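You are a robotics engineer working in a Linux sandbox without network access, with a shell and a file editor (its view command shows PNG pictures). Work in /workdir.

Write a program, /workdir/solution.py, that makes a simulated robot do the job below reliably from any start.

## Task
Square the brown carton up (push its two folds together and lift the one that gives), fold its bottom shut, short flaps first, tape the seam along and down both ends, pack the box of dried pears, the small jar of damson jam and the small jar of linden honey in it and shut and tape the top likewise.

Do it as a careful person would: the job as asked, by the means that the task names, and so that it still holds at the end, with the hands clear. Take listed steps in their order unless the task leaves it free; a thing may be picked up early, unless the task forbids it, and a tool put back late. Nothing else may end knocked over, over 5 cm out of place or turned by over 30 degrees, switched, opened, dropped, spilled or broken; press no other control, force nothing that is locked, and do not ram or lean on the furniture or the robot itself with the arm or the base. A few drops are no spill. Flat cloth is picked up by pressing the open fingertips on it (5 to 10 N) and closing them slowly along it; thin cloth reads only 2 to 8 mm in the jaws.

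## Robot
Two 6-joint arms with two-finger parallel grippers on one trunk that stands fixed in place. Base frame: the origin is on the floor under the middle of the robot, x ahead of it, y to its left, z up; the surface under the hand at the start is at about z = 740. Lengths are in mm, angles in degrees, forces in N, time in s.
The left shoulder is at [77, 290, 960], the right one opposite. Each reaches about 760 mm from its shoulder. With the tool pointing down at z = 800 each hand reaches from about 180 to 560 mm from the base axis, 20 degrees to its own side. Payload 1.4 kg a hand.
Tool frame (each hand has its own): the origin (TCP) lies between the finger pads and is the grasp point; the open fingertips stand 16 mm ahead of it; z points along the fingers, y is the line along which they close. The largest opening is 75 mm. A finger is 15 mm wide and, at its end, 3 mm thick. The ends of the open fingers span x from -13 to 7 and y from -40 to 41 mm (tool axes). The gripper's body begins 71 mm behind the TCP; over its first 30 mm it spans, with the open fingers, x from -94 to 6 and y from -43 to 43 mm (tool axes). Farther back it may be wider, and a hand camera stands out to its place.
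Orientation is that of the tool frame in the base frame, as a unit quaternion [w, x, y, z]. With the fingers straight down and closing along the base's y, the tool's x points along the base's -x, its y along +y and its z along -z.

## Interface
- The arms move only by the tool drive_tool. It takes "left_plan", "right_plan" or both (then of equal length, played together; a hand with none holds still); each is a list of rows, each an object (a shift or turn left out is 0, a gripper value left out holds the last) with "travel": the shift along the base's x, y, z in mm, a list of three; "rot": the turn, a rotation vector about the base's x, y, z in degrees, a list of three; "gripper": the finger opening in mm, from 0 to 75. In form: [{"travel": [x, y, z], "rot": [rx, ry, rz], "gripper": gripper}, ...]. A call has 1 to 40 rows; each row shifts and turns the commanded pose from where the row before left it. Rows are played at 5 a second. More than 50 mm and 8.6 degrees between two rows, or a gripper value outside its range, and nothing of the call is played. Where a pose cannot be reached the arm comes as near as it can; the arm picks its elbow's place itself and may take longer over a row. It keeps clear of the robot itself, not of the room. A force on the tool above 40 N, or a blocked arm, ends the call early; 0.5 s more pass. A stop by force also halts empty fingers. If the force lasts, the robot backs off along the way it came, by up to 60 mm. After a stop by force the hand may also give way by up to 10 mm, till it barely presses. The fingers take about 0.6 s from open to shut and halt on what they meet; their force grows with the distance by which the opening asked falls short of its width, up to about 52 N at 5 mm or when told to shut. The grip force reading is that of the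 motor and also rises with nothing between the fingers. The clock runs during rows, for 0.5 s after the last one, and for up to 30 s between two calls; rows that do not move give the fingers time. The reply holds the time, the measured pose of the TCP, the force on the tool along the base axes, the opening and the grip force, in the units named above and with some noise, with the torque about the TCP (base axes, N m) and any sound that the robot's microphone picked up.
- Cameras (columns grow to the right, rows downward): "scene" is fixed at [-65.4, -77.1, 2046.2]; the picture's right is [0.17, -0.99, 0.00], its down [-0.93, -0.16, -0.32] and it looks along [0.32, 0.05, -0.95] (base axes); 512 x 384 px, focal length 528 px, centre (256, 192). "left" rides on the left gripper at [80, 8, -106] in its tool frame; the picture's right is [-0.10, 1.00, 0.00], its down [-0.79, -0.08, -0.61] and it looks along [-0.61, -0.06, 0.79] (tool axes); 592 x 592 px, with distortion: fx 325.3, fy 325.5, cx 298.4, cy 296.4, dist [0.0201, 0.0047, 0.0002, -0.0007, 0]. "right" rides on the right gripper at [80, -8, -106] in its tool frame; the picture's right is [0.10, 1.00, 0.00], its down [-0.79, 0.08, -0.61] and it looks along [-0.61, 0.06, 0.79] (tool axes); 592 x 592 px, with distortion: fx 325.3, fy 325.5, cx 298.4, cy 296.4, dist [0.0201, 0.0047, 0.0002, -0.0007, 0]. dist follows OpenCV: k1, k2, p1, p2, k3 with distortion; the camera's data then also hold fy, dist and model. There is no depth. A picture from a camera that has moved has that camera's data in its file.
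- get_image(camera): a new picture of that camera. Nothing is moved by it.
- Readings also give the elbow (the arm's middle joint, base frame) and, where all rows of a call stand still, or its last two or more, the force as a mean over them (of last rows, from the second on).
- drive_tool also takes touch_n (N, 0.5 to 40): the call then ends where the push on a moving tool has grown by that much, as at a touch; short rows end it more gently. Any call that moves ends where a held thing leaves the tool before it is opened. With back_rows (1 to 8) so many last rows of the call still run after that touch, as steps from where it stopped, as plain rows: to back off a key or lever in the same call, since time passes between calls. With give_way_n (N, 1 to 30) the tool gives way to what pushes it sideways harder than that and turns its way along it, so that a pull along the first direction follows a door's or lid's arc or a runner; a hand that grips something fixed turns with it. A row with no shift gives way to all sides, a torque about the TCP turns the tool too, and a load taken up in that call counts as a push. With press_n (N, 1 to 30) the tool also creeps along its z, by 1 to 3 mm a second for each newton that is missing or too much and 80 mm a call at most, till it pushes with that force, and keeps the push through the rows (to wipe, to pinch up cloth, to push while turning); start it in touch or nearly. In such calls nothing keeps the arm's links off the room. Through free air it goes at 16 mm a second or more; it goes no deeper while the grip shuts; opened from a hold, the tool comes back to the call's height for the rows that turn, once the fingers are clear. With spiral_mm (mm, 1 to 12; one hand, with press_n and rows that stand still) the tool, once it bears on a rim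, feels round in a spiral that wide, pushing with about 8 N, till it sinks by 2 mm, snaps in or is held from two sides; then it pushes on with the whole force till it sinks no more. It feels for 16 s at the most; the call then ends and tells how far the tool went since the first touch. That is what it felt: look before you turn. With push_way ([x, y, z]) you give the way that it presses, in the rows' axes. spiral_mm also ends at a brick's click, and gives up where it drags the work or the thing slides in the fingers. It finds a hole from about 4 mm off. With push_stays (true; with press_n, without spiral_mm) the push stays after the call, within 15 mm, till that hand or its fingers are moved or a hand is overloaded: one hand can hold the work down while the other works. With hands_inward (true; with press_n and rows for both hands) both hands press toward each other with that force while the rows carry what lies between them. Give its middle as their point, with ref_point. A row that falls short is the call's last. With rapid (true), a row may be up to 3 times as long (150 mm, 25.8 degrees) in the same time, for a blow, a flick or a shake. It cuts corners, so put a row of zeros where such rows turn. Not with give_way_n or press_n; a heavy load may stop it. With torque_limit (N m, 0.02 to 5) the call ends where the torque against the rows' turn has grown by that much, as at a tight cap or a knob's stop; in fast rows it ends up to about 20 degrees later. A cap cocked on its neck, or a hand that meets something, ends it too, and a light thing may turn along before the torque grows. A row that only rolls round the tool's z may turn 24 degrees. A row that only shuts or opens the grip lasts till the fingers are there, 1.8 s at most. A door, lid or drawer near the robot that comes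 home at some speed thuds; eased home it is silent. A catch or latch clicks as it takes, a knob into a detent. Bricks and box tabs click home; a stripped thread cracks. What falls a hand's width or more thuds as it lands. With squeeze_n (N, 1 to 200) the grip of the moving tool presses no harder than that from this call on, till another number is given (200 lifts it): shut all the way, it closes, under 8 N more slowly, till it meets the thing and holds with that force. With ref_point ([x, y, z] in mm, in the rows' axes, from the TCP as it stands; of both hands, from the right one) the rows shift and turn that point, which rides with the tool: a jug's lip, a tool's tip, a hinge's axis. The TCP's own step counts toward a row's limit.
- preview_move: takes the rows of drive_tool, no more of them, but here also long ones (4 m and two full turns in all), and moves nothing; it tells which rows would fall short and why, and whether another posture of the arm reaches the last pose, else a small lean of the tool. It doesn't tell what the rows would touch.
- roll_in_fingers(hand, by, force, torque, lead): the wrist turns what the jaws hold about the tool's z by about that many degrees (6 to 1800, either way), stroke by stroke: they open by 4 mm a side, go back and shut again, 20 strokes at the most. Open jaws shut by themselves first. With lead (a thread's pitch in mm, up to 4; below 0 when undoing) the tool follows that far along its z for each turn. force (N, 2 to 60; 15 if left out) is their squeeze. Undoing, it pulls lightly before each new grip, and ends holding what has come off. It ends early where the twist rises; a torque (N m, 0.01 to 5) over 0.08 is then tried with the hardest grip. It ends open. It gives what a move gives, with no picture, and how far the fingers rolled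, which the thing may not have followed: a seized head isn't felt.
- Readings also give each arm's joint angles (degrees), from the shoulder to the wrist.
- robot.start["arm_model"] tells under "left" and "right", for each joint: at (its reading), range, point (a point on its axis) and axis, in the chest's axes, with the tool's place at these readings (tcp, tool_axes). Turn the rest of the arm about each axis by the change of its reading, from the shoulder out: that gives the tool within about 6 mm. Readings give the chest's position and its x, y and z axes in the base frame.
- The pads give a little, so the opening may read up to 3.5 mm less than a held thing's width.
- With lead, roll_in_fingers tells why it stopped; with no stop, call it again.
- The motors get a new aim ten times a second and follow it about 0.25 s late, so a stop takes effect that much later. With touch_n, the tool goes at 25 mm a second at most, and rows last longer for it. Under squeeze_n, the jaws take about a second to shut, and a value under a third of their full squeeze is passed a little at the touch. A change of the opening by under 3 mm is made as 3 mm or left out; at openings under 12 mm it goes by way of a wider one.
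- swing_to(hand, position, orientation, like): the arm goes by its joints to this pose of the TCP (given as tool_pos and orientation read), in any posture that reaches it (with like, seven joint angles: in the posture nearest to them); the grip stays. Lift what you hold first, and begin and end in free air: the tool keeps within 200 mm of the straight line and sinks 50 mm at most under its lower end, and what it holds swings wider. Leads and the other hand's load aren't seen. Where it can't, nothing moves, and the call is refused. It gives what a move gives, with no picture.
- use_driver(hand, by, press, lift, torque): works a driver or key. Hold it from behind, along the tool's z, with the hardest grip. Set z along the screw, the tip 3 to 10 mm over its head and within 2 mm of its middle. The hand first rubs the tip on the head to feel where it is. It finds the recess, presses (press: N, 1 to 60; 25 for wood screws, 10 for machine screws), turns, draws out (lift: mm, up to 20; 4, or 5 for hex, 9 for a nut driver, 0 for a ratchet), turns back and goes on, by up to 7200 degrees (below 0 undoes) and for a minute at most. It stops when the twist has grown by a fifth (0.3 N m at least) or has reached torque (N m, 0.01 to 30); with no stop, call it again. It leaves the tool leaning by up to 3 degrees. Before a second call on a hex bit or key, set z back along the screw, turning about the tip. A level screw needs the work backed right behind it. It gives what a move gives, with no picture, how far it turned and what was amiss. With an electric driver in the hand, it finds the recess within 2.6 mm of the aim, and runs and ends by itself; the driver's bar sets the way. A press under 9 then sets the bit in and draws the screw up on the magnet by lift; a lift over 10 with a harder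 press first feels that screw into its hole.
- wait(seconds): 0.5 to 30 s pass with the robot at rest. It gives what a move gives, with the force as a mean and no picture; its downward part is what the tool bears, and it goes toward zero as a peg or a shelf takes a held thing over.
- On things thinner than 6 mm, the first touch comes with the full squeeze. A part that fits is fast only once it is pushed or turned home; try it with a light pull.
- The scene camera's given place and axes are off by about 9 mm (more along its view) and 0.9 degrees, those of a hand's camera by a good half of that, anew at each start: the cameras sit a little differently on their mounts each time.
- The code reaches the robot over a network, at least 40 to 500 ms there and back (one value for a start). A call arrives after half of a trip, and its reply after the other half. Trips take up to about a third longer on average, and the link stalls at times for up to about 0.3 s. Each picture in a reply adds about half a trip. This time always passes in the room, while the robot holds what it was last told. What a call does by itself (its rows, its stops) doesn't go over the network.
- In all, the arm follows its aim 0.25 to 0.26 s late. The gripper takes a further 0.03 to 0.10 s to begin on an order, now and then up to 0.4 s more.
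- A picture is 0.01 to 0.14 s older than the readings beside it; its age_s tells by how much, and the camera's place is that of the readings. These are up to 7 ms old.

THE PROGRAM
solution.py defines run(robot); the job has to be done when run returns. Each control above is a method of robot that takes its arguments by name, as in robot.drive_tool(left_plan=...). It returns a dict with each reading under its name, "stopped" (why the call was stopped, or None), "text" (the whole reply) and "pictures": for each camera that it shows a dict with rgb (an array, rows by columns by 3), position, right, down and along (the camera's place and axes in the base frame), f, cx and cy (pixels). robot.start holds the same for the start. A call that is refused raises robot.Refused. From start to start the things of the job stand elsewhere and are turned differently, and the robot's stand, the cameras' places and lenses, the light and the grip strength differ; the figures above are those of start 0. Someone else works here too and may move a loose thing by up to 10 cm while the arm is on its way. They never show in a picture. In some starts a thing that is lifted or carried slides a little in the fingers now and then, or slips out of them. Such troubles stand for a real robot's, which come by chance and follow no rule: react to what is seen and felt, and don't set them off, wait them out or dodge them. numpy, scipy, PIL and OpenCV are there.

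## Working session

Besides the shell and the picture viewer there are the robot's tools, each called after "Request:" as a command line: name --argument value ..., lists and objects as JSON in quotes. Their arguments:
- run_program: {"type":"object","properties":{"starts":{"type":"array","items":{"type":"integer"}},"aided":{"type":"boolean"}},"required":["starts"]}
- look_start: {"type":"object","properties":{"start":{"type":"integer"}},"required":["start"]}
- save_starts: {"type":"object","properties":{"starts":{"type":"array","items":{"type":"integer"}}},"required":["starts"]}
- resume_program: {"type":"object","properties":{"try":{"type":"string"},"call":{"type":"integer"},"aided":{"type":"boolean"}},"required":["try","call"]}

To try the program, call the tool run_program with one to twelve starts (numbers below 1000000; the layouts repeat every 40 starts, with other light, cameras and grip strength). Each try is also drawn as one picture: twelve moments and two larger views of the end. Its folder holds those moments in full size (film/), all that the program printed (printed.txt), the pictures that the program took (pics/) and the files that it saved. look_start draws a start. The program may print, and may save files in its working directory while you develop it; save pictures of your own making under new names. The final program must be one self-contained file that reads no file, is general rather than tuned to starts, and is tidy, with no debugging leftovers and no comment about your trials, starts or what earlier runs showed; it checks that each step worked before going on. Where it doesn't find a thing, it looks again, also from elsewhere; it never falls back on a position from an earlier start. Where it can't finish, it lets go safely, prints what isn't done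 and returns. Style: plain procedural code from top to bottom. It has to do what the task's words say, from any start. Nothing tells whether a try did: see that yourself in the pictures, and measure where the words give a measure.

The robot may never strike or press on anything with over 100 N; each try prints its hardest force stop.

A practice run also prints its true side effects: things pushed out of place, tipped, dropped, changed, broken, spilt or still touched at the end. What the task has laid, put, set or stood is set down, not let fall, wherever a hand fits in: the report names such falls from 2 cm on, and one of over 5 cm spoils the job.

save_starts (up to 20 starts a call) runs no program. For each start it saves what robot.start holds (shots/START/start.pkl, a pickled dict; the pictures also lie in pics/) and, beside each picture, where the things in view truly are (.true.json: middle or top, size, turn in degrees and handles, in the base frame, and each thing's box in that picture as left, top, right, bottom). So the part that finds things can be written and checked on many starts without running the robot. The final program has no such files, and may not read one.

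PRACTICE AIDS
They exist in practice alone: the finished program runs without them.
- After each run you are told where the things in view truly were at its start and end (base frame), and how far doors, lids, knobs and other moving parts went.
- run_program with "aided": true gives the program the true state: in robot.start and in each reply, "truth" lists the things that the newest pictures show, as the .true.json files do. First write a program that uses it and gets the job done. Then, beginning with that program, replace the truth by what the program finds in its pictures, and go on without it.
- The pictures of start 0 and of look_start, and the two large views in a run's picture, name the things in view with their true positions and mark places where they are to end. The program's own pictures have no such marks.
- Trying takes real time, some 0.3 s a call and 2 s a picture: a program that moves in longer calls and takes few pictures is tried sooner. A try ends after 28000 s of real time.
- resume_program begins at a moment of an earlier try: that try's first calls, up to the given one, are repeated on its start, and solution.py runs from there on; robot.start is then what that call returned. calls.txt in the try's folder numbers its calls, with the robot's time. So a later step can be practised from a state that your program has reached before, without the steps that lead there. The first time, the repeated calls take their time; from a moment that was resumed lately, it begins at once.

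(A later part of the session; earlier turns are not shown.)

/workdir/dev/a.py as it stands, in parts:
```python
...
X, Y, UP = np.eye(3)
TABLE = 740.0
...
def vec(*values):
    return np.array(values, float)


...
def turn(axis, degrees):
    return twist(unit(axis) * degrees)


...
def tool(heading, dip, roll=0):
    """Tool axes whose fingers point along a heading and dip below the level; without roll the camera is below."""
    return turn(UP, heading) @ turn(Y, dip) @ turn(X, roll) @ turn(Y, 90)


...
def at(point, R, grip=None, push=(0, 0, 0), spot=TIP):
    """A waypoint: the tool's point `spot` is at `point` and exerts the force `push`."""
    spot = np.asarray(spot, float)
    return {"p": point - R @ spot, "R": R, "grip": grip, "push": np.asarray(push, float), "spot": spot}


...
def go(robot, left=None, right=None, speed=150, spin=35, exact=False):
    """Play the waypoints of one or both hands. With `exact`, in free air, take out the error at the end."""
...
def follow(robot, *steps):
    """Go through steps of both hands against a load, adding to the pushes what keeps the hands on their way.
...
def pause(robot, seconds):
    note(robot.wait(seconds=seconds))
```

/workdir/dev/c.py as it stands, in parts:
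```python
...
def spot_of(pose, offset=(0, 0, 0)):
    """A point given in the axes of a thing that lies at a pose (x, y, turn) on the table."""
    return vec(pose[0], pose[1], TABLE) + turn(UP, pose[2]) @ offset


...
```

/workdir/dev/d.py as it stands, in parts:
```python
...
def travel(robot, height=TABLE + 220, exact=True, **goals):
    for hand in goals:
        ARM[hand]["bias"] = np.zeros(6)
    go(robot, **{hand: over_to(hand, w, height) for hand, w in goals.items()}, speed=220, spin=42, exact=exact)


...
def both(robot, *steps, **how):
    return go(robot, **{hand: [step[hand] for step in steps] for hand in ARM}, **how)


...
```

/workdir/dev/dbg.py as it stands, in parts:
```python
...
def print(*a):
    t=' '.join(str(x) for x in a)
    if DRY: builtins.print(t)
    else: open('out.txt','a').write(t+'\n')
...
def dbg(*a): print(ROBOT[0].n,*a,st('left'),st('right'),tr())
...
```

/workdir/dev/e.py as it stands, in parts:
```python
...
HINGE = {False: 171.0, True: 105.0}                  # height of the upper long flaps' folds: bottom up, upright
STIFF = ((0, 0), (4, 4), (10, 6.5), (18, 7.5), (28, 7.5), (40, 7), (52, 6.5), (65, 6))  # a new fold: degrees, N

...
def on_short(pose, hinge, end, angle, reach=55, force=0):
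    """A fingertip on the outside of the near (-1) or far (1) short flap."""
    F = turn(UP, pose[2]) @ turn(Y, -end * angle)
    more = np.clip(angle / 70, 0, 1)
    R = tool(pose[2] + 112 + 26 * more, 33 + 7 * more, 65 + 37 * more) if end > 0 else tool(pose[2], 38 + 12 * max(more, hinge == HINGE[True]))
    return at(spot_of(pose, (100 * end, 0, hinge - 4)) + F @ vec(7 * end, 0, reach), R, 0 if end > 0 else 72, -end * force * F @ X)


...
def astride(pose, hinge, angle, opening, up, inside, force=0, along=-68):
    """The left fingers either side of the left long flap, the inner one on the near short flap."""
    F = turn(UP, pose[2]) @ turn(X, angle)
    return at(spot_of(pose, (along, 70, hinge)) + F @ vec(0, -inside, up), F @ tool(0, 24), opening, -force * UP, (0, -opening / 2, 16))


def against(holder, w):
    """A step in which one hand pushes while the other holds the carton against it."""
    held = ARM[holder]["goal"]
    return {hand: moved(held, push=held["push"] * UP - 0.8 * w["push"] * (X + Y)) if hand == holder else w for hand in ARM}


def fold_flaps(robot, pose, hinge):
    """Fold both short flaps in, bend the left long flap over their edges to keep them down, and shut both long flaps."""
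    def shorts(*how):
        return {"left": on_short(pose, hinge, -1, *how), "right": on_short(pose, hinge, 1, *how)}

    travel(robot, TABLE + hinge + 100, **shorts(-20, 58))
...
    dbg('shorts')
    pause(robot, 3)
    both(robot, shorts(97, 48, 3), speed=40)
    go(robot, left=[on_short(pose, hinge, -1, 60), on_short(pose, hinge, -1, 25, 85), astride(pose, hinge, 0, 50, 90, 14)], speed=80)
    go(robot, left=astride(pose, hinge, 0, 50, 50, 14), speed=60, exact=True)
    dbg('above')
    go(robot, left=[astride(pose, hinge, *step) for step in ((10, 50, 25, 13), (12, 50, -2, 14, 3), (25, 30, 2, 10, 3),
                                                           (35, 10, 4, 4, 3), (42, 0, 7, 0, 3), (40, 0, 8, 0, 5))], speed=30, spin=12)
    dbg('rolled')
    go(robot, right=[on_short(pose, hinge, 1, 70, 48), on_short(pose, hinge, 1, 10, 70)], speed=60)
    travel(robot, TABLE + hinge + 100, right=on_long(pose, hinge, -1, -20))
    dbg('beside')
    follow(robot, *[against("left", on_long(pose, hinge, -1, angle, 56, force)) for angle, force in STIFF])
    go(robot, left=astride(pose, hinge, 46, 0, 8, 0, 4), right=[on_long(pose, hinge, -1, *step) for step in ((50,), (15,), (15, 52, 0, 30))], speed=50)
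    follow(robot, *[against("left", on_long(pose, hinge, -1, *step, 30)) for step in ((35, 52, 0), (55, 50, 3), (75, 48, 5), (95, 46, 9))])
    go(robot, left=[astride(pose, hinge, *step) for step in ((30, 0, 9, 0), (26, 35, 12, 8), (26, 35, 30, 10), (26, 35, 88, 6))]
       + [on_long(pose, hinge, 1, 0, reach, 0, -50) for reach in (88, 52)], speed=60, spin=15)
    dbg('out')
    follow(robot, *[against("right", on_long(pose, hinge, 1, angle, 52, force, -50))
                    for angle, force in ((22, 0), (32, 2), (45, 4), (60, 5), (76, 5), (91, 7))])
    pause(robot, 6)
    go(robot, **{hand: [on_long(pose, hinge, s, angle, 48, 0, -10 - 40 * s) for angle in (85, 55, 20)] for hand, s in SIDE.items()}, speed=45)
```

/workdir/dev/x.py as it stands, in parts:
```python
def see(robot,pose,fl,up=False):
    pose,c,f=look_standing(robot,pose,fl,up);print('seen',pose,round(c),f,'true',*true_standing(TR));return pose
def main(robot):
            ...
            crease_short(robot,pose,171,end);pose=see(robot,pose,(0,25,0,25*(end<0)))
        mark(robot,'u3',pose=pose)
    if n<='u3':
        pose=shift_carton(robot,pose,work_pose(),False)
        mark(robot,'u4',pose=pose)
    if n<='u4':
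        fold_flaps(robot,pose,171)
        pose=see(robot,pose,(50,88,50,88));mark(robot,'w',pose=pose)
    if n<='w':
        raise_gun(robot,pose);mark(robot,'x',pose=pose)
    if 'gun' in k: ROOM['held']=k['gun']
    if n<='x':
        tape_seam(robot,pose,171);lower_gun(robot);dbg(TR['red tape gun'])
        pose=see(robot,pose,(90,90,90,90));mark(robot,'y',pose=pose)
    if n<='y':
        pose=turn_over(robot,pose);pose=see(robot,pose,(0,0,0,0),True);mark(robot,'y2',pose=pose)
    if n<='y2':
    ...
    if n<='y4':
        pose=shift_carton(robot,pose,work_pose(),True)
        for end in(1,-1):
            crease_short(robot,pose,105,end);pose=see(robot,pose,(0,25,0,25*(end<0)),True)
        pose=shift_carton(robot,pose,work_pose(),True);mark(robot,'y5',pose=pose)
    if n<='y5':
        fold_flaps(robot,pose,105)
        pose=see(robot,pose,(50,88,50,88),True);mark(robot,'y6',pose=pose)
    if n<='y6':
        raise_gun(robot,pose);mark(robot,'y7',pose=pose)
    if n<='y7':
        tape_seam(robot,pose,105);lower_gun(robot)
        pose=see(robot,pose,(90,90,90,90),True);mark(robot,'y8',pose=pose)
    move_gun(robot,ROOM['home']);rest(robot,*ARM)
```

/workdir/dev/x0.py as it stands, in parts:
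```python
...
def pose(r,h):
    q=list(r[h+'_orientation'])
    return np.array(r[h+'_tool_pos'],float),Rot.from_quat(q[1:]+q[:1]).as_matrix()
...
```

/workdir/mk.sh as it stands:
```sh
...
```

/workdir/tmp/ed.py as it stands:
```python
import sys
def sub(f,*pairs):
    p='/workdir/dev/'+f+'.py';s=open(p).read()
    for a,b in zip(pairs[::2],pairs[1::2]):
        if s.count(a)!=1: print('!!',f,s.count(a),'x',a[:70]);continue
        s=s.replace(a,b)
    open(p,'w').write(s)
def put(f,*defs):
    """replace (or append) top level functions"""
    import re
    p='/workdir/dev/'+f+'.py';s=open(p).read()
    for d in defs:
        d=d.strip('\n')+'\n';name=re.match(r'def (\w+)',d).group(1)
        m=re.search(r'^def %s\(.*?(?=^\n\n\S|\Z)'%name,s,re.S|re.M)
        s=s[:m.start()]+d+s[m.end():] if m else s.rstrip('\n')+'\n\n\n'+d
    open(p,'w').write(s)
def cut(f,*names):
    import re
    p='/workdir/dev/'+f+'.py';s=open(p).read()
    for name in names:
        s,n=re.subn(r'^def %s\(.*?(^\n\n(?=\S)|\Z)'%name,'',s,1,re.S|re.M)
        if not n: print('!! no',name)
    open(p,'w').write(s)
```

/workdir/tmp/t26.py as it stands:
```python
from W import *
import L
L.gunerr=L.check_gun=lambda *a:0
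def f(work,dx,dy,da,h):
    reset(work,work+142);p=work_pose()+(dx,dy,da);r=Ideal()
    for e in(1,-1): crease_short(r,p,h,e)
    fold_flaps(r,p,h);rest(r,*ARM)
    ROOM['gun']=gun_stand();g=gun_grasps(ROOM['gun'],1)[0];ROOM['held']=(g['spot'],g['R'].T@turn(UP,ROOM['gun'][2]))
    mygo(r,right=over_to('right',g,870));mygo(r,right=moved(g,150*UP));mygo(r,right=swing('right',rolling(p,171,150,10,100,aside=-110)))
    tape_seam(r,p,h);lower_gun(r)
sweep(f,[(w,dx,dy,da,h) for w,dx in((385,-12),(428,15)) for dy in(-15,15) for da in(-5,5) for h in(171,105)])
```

View /workdir/tmp/m.png

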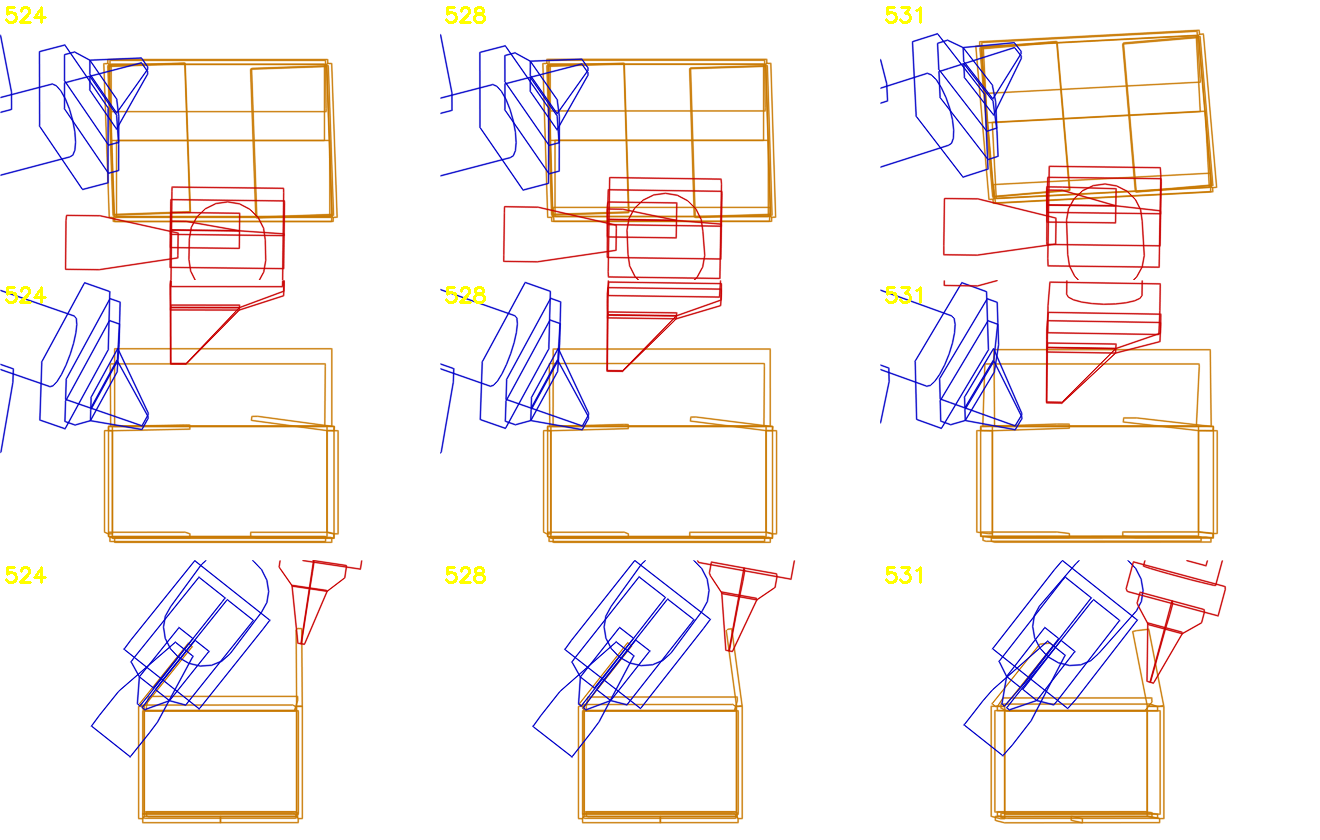

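```bash
cd /workdir/tmp
python3 - <<'E'
from ed import *
put('e','''
def fold_flaps(robot, pose, hinge):
    """Fold both short flaps in, bend the left long flap over their edges to keep them down, and shut the right one."""
    def shorts(*how):
        return {"left": on_short(pose, hinge, -1, *how), "right": on_short(pose, hinge, 1, *how)}

    def bend(*steps):
        for step in steps:
            go(robot, left=astride(pose, hinge, *step), speed=30, spin=12);dbg(step)

    travel(robot, TABLE + hinge + 100, **shorts(-20, 58))
    both(robot, *[shorts(angle, 55, force) for angle, force in ((-3, 0), (20, 0), (45, 3), (80, 4), (110, 4))], speed=40)
    dbg('shorts')
    pause(robot, 3)
    both(robot, shorts(97, 48, 3), speed=40)
    go(robot, left=[on_short(pose, hinge, -1, 60), on_short(pose, hinge, -1, 25, 85), astride(pose, hinge, 0, 50, 90, 14)], speed=80)
    go(robot, left=astride(pose, hinge, 0, 50, 50, 14), speed=60, exact=True)
    bend((10, 50, 25, 13), (12, 50, -2, 14, 3), (25, 30, 2, 10, 3), (35, 10, 4, 4, 3), (42, 0, 7, 0, 3), (57, 0, 8, 0, 3))
    pause(robot, 5)
    bend((34, 0, 8, 0, 2), (31, 26, 14, 8), (30, 26, 44, 11), (32, 0, 44, -2), (45, 0, 44, -2, 2), (62, 0, 44, -2, 5), (80, 0, 44, -2, 9))
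    go(robot, right=[on_short(pose, hinge, 1, 70, 48), on_short(pose, hinge, 1, 10, 70)], speed=60)
    travel(robot, TABLE + hinge + 100, right=on_long(pose, hinge, -20))
    dbg('beside')
    print(follow(robot, *[against("left", on_long(pose, hinge, angle, force)) for angle, force in STIFF]))
    dbg('shut')
    pause(robot, 6)
    bend((50, 0, 44, -2), (47, 26, 46, 11), (47, 26, 65, 11, 0, -125))
    go(robot, right=[on_long(pose, hinge, angle) for angle in (85, 55, 20)], speed=45)
''','''
def on_long(pose, hinge, angle, force=0):
    """The right fingertip on the outside of the right long flap."""
    F = turn(UP, pose[2]) @ turn(X, -angle)
    return at(spot_of(pose, (-20, -70, hinge)) + F @ vec(0, -8, np.interp(angle, (50, 90), (56, 48))),
              tool(pose[2] + 90, 82 - max(angle, 0) / 5, 90), 0, force * F @ Y)
''')
sub('e','(65, 6))','(65, 6), (80, 6), (94, 8))','(100 * end, 0, hinge - 4)) + F @ vec(7 * end, 0, reach)','(100 * end, -8 - 8 * end, hinge - 4)) + F @ vec(7 * end, 0, reach)')
sub('x',"    if n<='y6':","    if STOP: return\n    if n<='y6':","    if n<='w':","    if n<='w' and STOP: return\n    if n<='w':","def see(","STOP=1\ndef see(")
E
python3 t26.py | grep fold_ ; cd ..; M=y5 ./mk.sh dev/x.py
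```

```text
fold_flaps:115 [ 20  24 208 238 109]
fold_flaps:116 [ 23  29  75 111  81]
fold_flaps:119 [ 35  31  78 115  83]
fold_flaps:120 [ 34  31  87 127  86]
fold_flaps:121 [ 34  31 123 198  86]
fold_flaps:125 [-23  26 109 164  90] L(385, -12, 15, -5, 105)
fold_flaps:126 [-23   9  63  80 140] L(385, -12, 15, -5, 105)
fold_flaps:128 [-23  12  18  42 193] L(385, -12, 15, -5, 105) hh(428, 15, -15, 5, 171)
fold_flaps:132 [  7  13  27  55 207]
run line 1476 main line 1554 fold_flaps line 1231 bend line 1220 go line 279 Trouble('the left hand cannot reach [389.   4. 865.]')
dry left [ 17.  -4.  67. -82.  52. -61.] [ 54.  37. 152.  82. 106.  21.] t=38
dry right [-8.  1. 88.  5. 35. 17.] [ 23.  39. 120.  80.  83.  29.] t=38
```

```bash
cd /workdir && wc -l dev/*.py && cat mk.sh oo.sh fm.sh && cat dev/a.py
```

```text
  329 dev/a.py
  122 dev/b.py
  244 dev/c.py
  412 dev/d.py
  102 dev/dbg.py
   32 dev/dry.py
  132 dev/e.py
  110 dev/f.py
   62 dev/g.py
   40 dev/geo.py
   64 dev/kin.py
  143 dev/move.py
   49 dev/x.py
   25 dev/x0.py
   11 dev/x1.py
   17 dev/x2.py
   16 dev/x_sq.py
 1910 total
cd /workdir; cat $(ls dev/[a-h].py) dev/dbg.py "$@" > solution.py; [ -n "$NODRY" ] && python3 -m py_compile solution.py || python3 dev/dry.py
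# out.txt of all starts of the latest (or given) run
cd /workdir; n=${1:-$(ls runs | tail -1 | cut -c1-3)}; for d in runs/${n}_*; do echo "== $d"; cut -c1-${W:-230} $d/out.txt | tail -${T:-60}; done
# film montage: fm.sh run first last [cols] [scale] [x0 y0 x1 y1]
cd /workdir/tmp; python3 - "$@" <<'P'
from L import *
a=sys.argv[1:];F=sorted(glob.glob(sorted(glob.glob(f'../runs/{a[0]}*'))[0]+'/film/*'))[int(a[1]):int(a[2])+1]
x0,y0,x1,y1=map(int,a[5:9]) if len(a)>5 else (0,0,9999,9999)
grid([text(cv2.imread(f)[y0:y1,x0:x1],f.split('_')[-1][:-4]) for f in F],int(a[3]) if len(a)>3 else 4,float(a[4]) if len(a)>4 else 0.6)
P
"""Square up a flat carton, shut and tape its bottom, pack three things in it, shut and tape its top."""
import itertools
import re

import cv2
import numpy as np
from scipy.optimize import least_squares, minimize
from scipy.spatial.transform import Rotation

X, Y, UP = np.eye(3)
TABLE = 740.0
SIDE = {"left": 1.0, "right": -1.0}
TIP = 16 * UP                                        # the fingertips, in tool axes
JOINT_LOW = np.array([-148.0, -88, 33, -88, 2, -118])
JOINT_HIGH = np.array([173.0, 118, 175, 88, 178, 118])
LAG = np.array([0.36, 0.5, 0.5, 0.87, 0.82, 0.78])   # degrees by which friction holds an unloaded motor back
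PLAY = np.array([0.19, 0.03, 0, 0.03, 0.1, 0.09])    # degrees by which a joint trails its motor
SOFT = np.array([0.72, 0.72, 0.72, 5.7, 5.7, 5.7])   # degrees that a motor gives for each N m
SAG = np.array([0.05, 0.05, 0.05, 0.38, 0.54, 0.3])  # degrees that a joint bends behind its motor for each N m
ARM = {hand: {"zero": np.zeros(6), "shift": np.zeros(3), "mount": np.zeros(6), "bias": np.zeros(6),
              "way": np.zeros(6), "load": (0, np.zeros(3))} for hand in SIDE}


class Trouble(Exception):
    """A step did not work."""


# ---------------------------------------------------------------- geometry

def vec(*values):
    return np.array(values, float)


def length(v):
    return float(np.linalg.norm(v))


def unit(v):
    return np.asarray(v, float) / length(v)


def wrap(angle, period=360):
    return (angle + period / 2) % period - period / 2


def bearing(v):
    return float(np.degrees(np.arctan2(v[1], v[0])))


def twist(degrees):
    """The rotation matrix of a rotation vector."""
    return cv2.Rodrigues(np.radians(degrees))[0]


def turn(axis, degrees):
    return twist(unit(axis) * degrees)


def turn_between(start, end):
    return Rotation.from_matrix(end @ start.T).as_rotvec(degrees=True)


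def tool(heading, dip, roll=0):
    """Tool axes whose fingers point along a heading and dip below the level; without roll the camera is below."""
    return turn(UP, heading) @ turn(Y, dip) @ turn(X, roll) @ turn(Y, 90)


def frame(z, x):
    """Tool axes with z as given and x as near as possible to the given x."""
    z = unit(z)
    x = unit(x - z * (x @ z))
    return np.column_stack([x, np.cross(z, x), z])


def block(xs, ys, zs):
    return np.array(list(itertools.product(xs, ys, zs)), float)


def drum(radius, low, high):
    return np.array([(radius * np.cos(a), radius * np.sin(a), z) for a in np.arange(20) * np.pi / 10 for z in (low, high)])


# ---------------------------------------------------------------- the arms

FINGER = [np.vstack([block((-7, 7), (0, 3), (16,)), block((-55, 7), (0, 16), (-35,))]),
          np.vstack([block((-55, 7), (0, 16), (-35,)), block((-95, 7), (0, 30), (-60, -50))])]
BODY = block((-94, 6), (-43, 43), (-85, -60))
MOTOR = drum(34, -200, -85) - 44 * X
BOOM = np.vstack([block((0,), (-10, 10), (-130, -115)), block((70, 100), (-22, 22), (-127, -97))])


def placed(solids, p, R):
    return [solid @ R.T + p for solid in solids]


def gripper_solids(opening):
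    return [(part + opening / 2 * Y) * vec(1, side, 1) for part in FINGER for side in (1, -1)] + [BODY]


HAND = np.unique(np.vstack([(solid[:, None] + solid).reshape(-1, 3) / 2 for solid in gripper_solids(50) + [BOOM]] + [MOTOR]), axis=0)


def joints_for(hand, p, R):
    """Joint angles for a tool pose; the elbow's falls below its range where the pose is too far."""
    s = SIDE[hand]
    w = p - R @ vec(44, 0, 166.25) - vec(60, 300 * s, 960)
    local = turn(UP, -bearing(w)) @ R
    yaw = np.degrees(np.arcsin(np.clip(local[1, 2], -1, 1)))
    pitch = np.arctan2(-local[2, 2], local[0, 2])
    r = np.hypot(w[0], w[1]) - 20 - 74 * np.cos(pitch)
    h = w[2] + 74 * np.sin(pitch)
    d = np.hypot(r, h)
    elbow = np.arccos(np.clip((d * d - 264 ** 2 - 252.24 ** 2) / (2 * 264 * 252.24), -1, 1))
    q2 = 90 - np.degrees(np.arctan2(h, r) + np.arctan2(252.24 * np.sin(elbow), 264 + 252.24 * np.cos(elbow)))
    q3 = np.degrees(elbow) + 13.76
    y = turn(UP, -yaw) @ turn(Y, -np.degrees(pitch)) @ local[:, 1]
    return vec(-s * bearing(w), q2, q3 - max(0.0, d - 516.24), np.degrees(pitch) - q2 - q3 + 90, 90 + s * yaw,
               -s * bearing(y[1:]))


def links(hand, q):
    """At these joint angles: a point on each joint's axis and the TCP, the joints' axes, the tool's axes."""
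    s = SIDE[hand]
    base = turn(UP, -s * q[0])
    upper = base @ turn(Y, q[1])
    fore = upper @ turn(Y, q[2] - 90)
    wrist = fore @ turn(Y, q[3])
    R = wrist @ tool(s * (q[4] - 90), 0, -s * q[5])
    points = np.cumsum([vec(60, 300 * s, 960), 20 * base @ X, 264 * upper @ UP, fore @ vec(245, 0, 60), 74 * wrist @ X,
                        60 * R @ UP, R @ vec(44, 0, 106.25)], axis=0)
    return points, np.array([-s * UP, base @ Y, base @ Y, base @ Y, s * wrist @ UP, -s * R @ UP]), R


def pose_for(hand, q):
    points, _, R = links(hand, q)
    return points[-1], R


def give(hand, q, w=None):
    """Under weight, load and push: how far each joint lies off its motor, each motor off its command, and its lag."""
    points, axes, R = links(hand, q)
    weight, middle = ARM[hand]["load"]

    def torque(point, force):
        return np.cross(axes, point - points[:6]) @ force / 1000

    own = sum(torque((points[i] + points[i + 1]) / 2, -n * UP) * (np.arange(6) <= i)
              for i, n in enumerate((0, 13, 9, 6, 4, 5)))
    outer = torque(points[-1] + R @ middle, -weight * UP)
    if w:
        outer = outer + torque(points[-1] + R @ w["spot"], -w["push"])
    slack = vec(0, 0.29, 0, 0, 0, 0) * np.tanh(own + outer)
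    return ARM[hand]["zero"] + SAG * (own + outer) + slack, SOFT * outer + 0.03 * own, LAG + 0.09 * np.abs(own + outer)


def true_pose(hand, q):
    p, R = pose_for(hand, q)
    return p + ARM[hand]["shift"], R


def joints(hand, w):
    return joints_for(hand, w["p"] - ARM[hand]["shift"], w["R"])


def margin(hand, *waypoints):
    """How many degrees the joints stay within their ranges; 2 mm between hand and trunk count as a degree."""
    q = np.array([joints(hand, w) for w in waypoints]) - ARM[hand]["zero"]
    x, y, z = np.vstack([HAND @ w["R"].T + w["p"] for w in waypoints]).T
    chest = np.hypot((x - 155).clip(0), (np.abs(z - 867) - 28).clip(0)).min() - 14
    shoulder = np.sqrt((x - 60) ** 2 + (np.abs(y) - 300) ** 2 + (z - 990).clip(0) ** 2).min() - 70
    return min((q - JOINT_LOW).min(), (JOINT_HIGH - q).min(), chest / 2, shoulder / 2)


def note(reply):
    """Take in the readings of a reply."""
    for hand, arm in ARM.items():
        read = Rotation.from_quat(np.roll(reply[hand + "_orientation"], -1)).as_matrix()
        arm["read"] = (vec(*reply[hand + "_tool_pos"]), read)
        arm["motors"] = np.delete(vec(*reply[hand + "_joint angles"]), 2)
        arm["q"] = arm["motors"] + give(hand, arm["motors"], arm.get("goal"))[0] - PLAY * arm["way"]
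        arm["p"], arm["R"] = true_pose(hand, arm["q"])
        arm["gap"] = reply[hand + "_opening"]
        arm["force"] = vec(*reply[hand + "_wrist_force"])


def where(hand, spot=TIP):
    return ARM[hand]["p"] + ARM[hand]["R"] @ spot


def start_afresh(hand):
    """Go on from where the hand is, as the robot does after a stop."""
    arm = ARM[hand]
    arm.update(aim=arm["read"], goal=at(where(hand), arm["R"]), way=np.zeros(6))


def at(point, R, grip=None, push=(0, 0, 0), spot=TIP):
    """A waypoint: the tool's point `spot` is at `point` and exerts the force `push`."""
    spot = np.asarray(spot, float)
    return {"p": point - R @ spot, "R": R, "grip": grip, "push": np.asarray(push, float), "spot": spot}


def moved(w, shift=(0, 0, 0), grip=None, push=(0, 0, 0)):
    return dict(w, p=w["p"] + shift, grip=grip, push=np.asarray(push, float))


def between(a, b, t):
    spot = b["spot"]
    return at((1 - t) * (a["p"] + a["R"] @ spot) + t * (b["p"] + b["R"] @ spot),
              twist(t * turn_between(a["R"], b["R"])) @ a["R"], b["grip"], (1 - t) * a["push"] + t * b["push"], spot)


def swing(hand, w, start=None):
    """Waypoints that lead to w with all joints turning evenly."""
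    a, b = joints(hand, start or ARM[hand]["goal"]), joints(hand, w)
    n = int(np.abs(b - a).max() / 15) + 1
    return [at(*true_pose(hand, a + (b - a) * i / n), w["grip"], spot=(0, 0, 0)) for i in range(1, n)] + [w]


def play(robot, aims):
    """Drive through the commands (place, axes, opening) of one or both hands; gives the replies' text."""
    done, count, text = 0, len(next(iter(aims.values()))), ""
    while done < count:
        plans, sources = {hand: [] for hand in aims}, []
        while done < count:
            shifts = {hand: aims[hand][done][0] - ARM[hand]["aim"][0] for hand in aims}
            turns = {hand: turn_between(ARM[hand]["aim"][1], aims[hand][done][1]) for hand in aims}
            n = 1 + int(max(max(length(shifts[hand]) / 49, length(turns[hand]) / 8.5) for hand in aims))
            if len(sources) + n > 40:
                break
            for hand in aims:
                p, R, opening = aims[hand][done]
                row = {"travel": (shifts[hand] / n).tolist(), "rot": (turns[hand] / n).tolist()}
                plans[hand] += [row if opening is None else dict(row, gripper=float(opening))] * n
                ARM[hand]["aim"] = (p, R)
            sources += [done] * n
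            done += 1
        reply = robot.drive_tool(**{hand + "_plan": rows for hand, rows in plans.items()})
        note(reply)
        text += reply["text"]
        stop = reply["stopped"] or "".join(line for line in reply["text"].splitlines() if "out of reach" in line)
        if stop:
            let_go = re.search(r"row (\d+).*left the tool", stop)
            for hand in aims:
                start_afresh(hand)
            if not let_go:
                raise Trouble("a move was stopped (%s)" % stop)
            done = sources[min(int(let_go.group(1)), len(sources)) - 1]
    return text


def command(hand, q, w, way):
    """The pose to ask for so that the soft joints, turning this way, come to q."""
    bend, yielding, lag = give(hand, q, w)
    led = q - bend - yielding + (lag + PLAY) * way + ARM[hand]["bias"]
    return pose_for(hand, np.clip(led, JOINT_LOW + vec(1, 1, -12, 1, 1, 1), JOINT_HIGH - 1)) + (w["grip"],)


def rows_for(a, b, speed, spin):
    """How many rows a step takes; one that ends in a first touch is slow."""
    if b["push"].any() and not a["push"].any():
        speed = min(speed, 28)
    seconds = max(length(b["p"] - a["p"]) / speed, length(turn_between(a["R"], b["R"])) / spin)
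    return int(5 * seconds + length(b["push"] - a["push"]) / 2.5 + 0.999) or 1


def go(robot, left=None, right=None, speed=150, spin=35, exact=False):
    """Play the waypoints of one or both hands. With `exact`, in free air, take out the error at the end."""
    paths = {hand: [w] if isinstance(w, dict) else list(w) for hand, w in (("left", left), ("right", right)) if w}
    count = max(len(path) for path in paths.values()) + (2 if exact else 0)
    paths = {hand: [ARM[hand]["goal"]] + path + path[-1:] * (count - len(path)) for hand, path in paths.items()}
    aims, ways = {hand: [] for hand in paths}, {hand: ARM[hand]["way"] for hand in paths}
    last = {hand: joints(hand, path[0]) for hand, path in paths.items()}
    for k in range(count):
        n = max(rows_for(*path[k:k + 2], speed, spin) for path in paths.values())
        for (hand, path), i in itertools.product(paths.items(), range(n)):
            w = between(path[k], path[k + 1], (i + 1) / n)
            q = joints(hand, w)
            if margin(hand, w) < -5:
                raise Trouble("the %s hand cannot reach %s" % (hand, w["p"].round()))
            ways[hand] = np.clip(ways[hand] + (q - last[hand]) / 0.15, -1, 1)
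            aims[hand].append(command(hand, q, w, ways[hand]))
            last[hand] = q
    state = {hand: {"goal": dict(path[-1], grip=None), "way": ways[hand]} for hand, path in paths.items()}
    for hand in paths:
        ARM[hand].update(state[hand])
    text = play(robot, aims)
    for hand in paths:
        ARM[hand].update(state[hand])
    if exact:
        settle(robot, last)
    return text


def settle(robot, goals):
    """Lead on the joints that stopped short of their goals, and lead back those that ran past them."""
    for _ in range(3):
        aims = {}
        for hand, q in goals.items():
            arm = ARM[hand]
            goal, short = arm["goal"], np.clip(q - arm["q"], -1.5, 1.5)
            if length(goal["p"] + goal["R"] @ goal["spot"] - where(hand, goal["spot"])) > 2.5:
                back = (short * arm["way"] <= 0) & (np.abs(short) > 0.2)
                arm["way"] = np.where(back, 0.5 * np.sign(short), arm["way"])
                arm["bias"] = np.clip(arm["bias"] + np.where(back, 0.4, 0.7) * short, -1.5, 1.5)
                aims[hand] = [command(hand, q, goal, arm["way"])] * 3
        if aims:
            play(robot, aims)


def follow(robot, *steps):
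    """Go through steps of both hands against a load, adding to the pushes what keeps the hands on their way.

    Gives how far the hands are off at the end."""
    extra = {hand: np.zeros(3) for hand in ARM}
    for step in steps:
        go(robot, **{hand: dict(w, push=w["push"] + extra[hand]) for hand, w in step.items()}, speed=40)
        errors = {hand: w["p"] + w["R"] @ w["spot"] - where(hand, w["spot"]) for hand, w in step.items()}
        extra = {hand: (extra[hand] + 0.1 * errors[hand]).clip(-4, 4) for hand in step}
    return max(map(length, errors.values()))


def grip(robot, hand, opening, squeeze=200):
    """Move the fingers alone; gives the opening that they come to."""
    note(robot.drive_tool(**{hand + "_plan": [{"gripper": float(opening)}] * 4}, squeeze_n=squeeze))
    return ARM[hand]["gap"]


def pause(robot, seconds):
    note(robot.wait(seconds=seconds))
```

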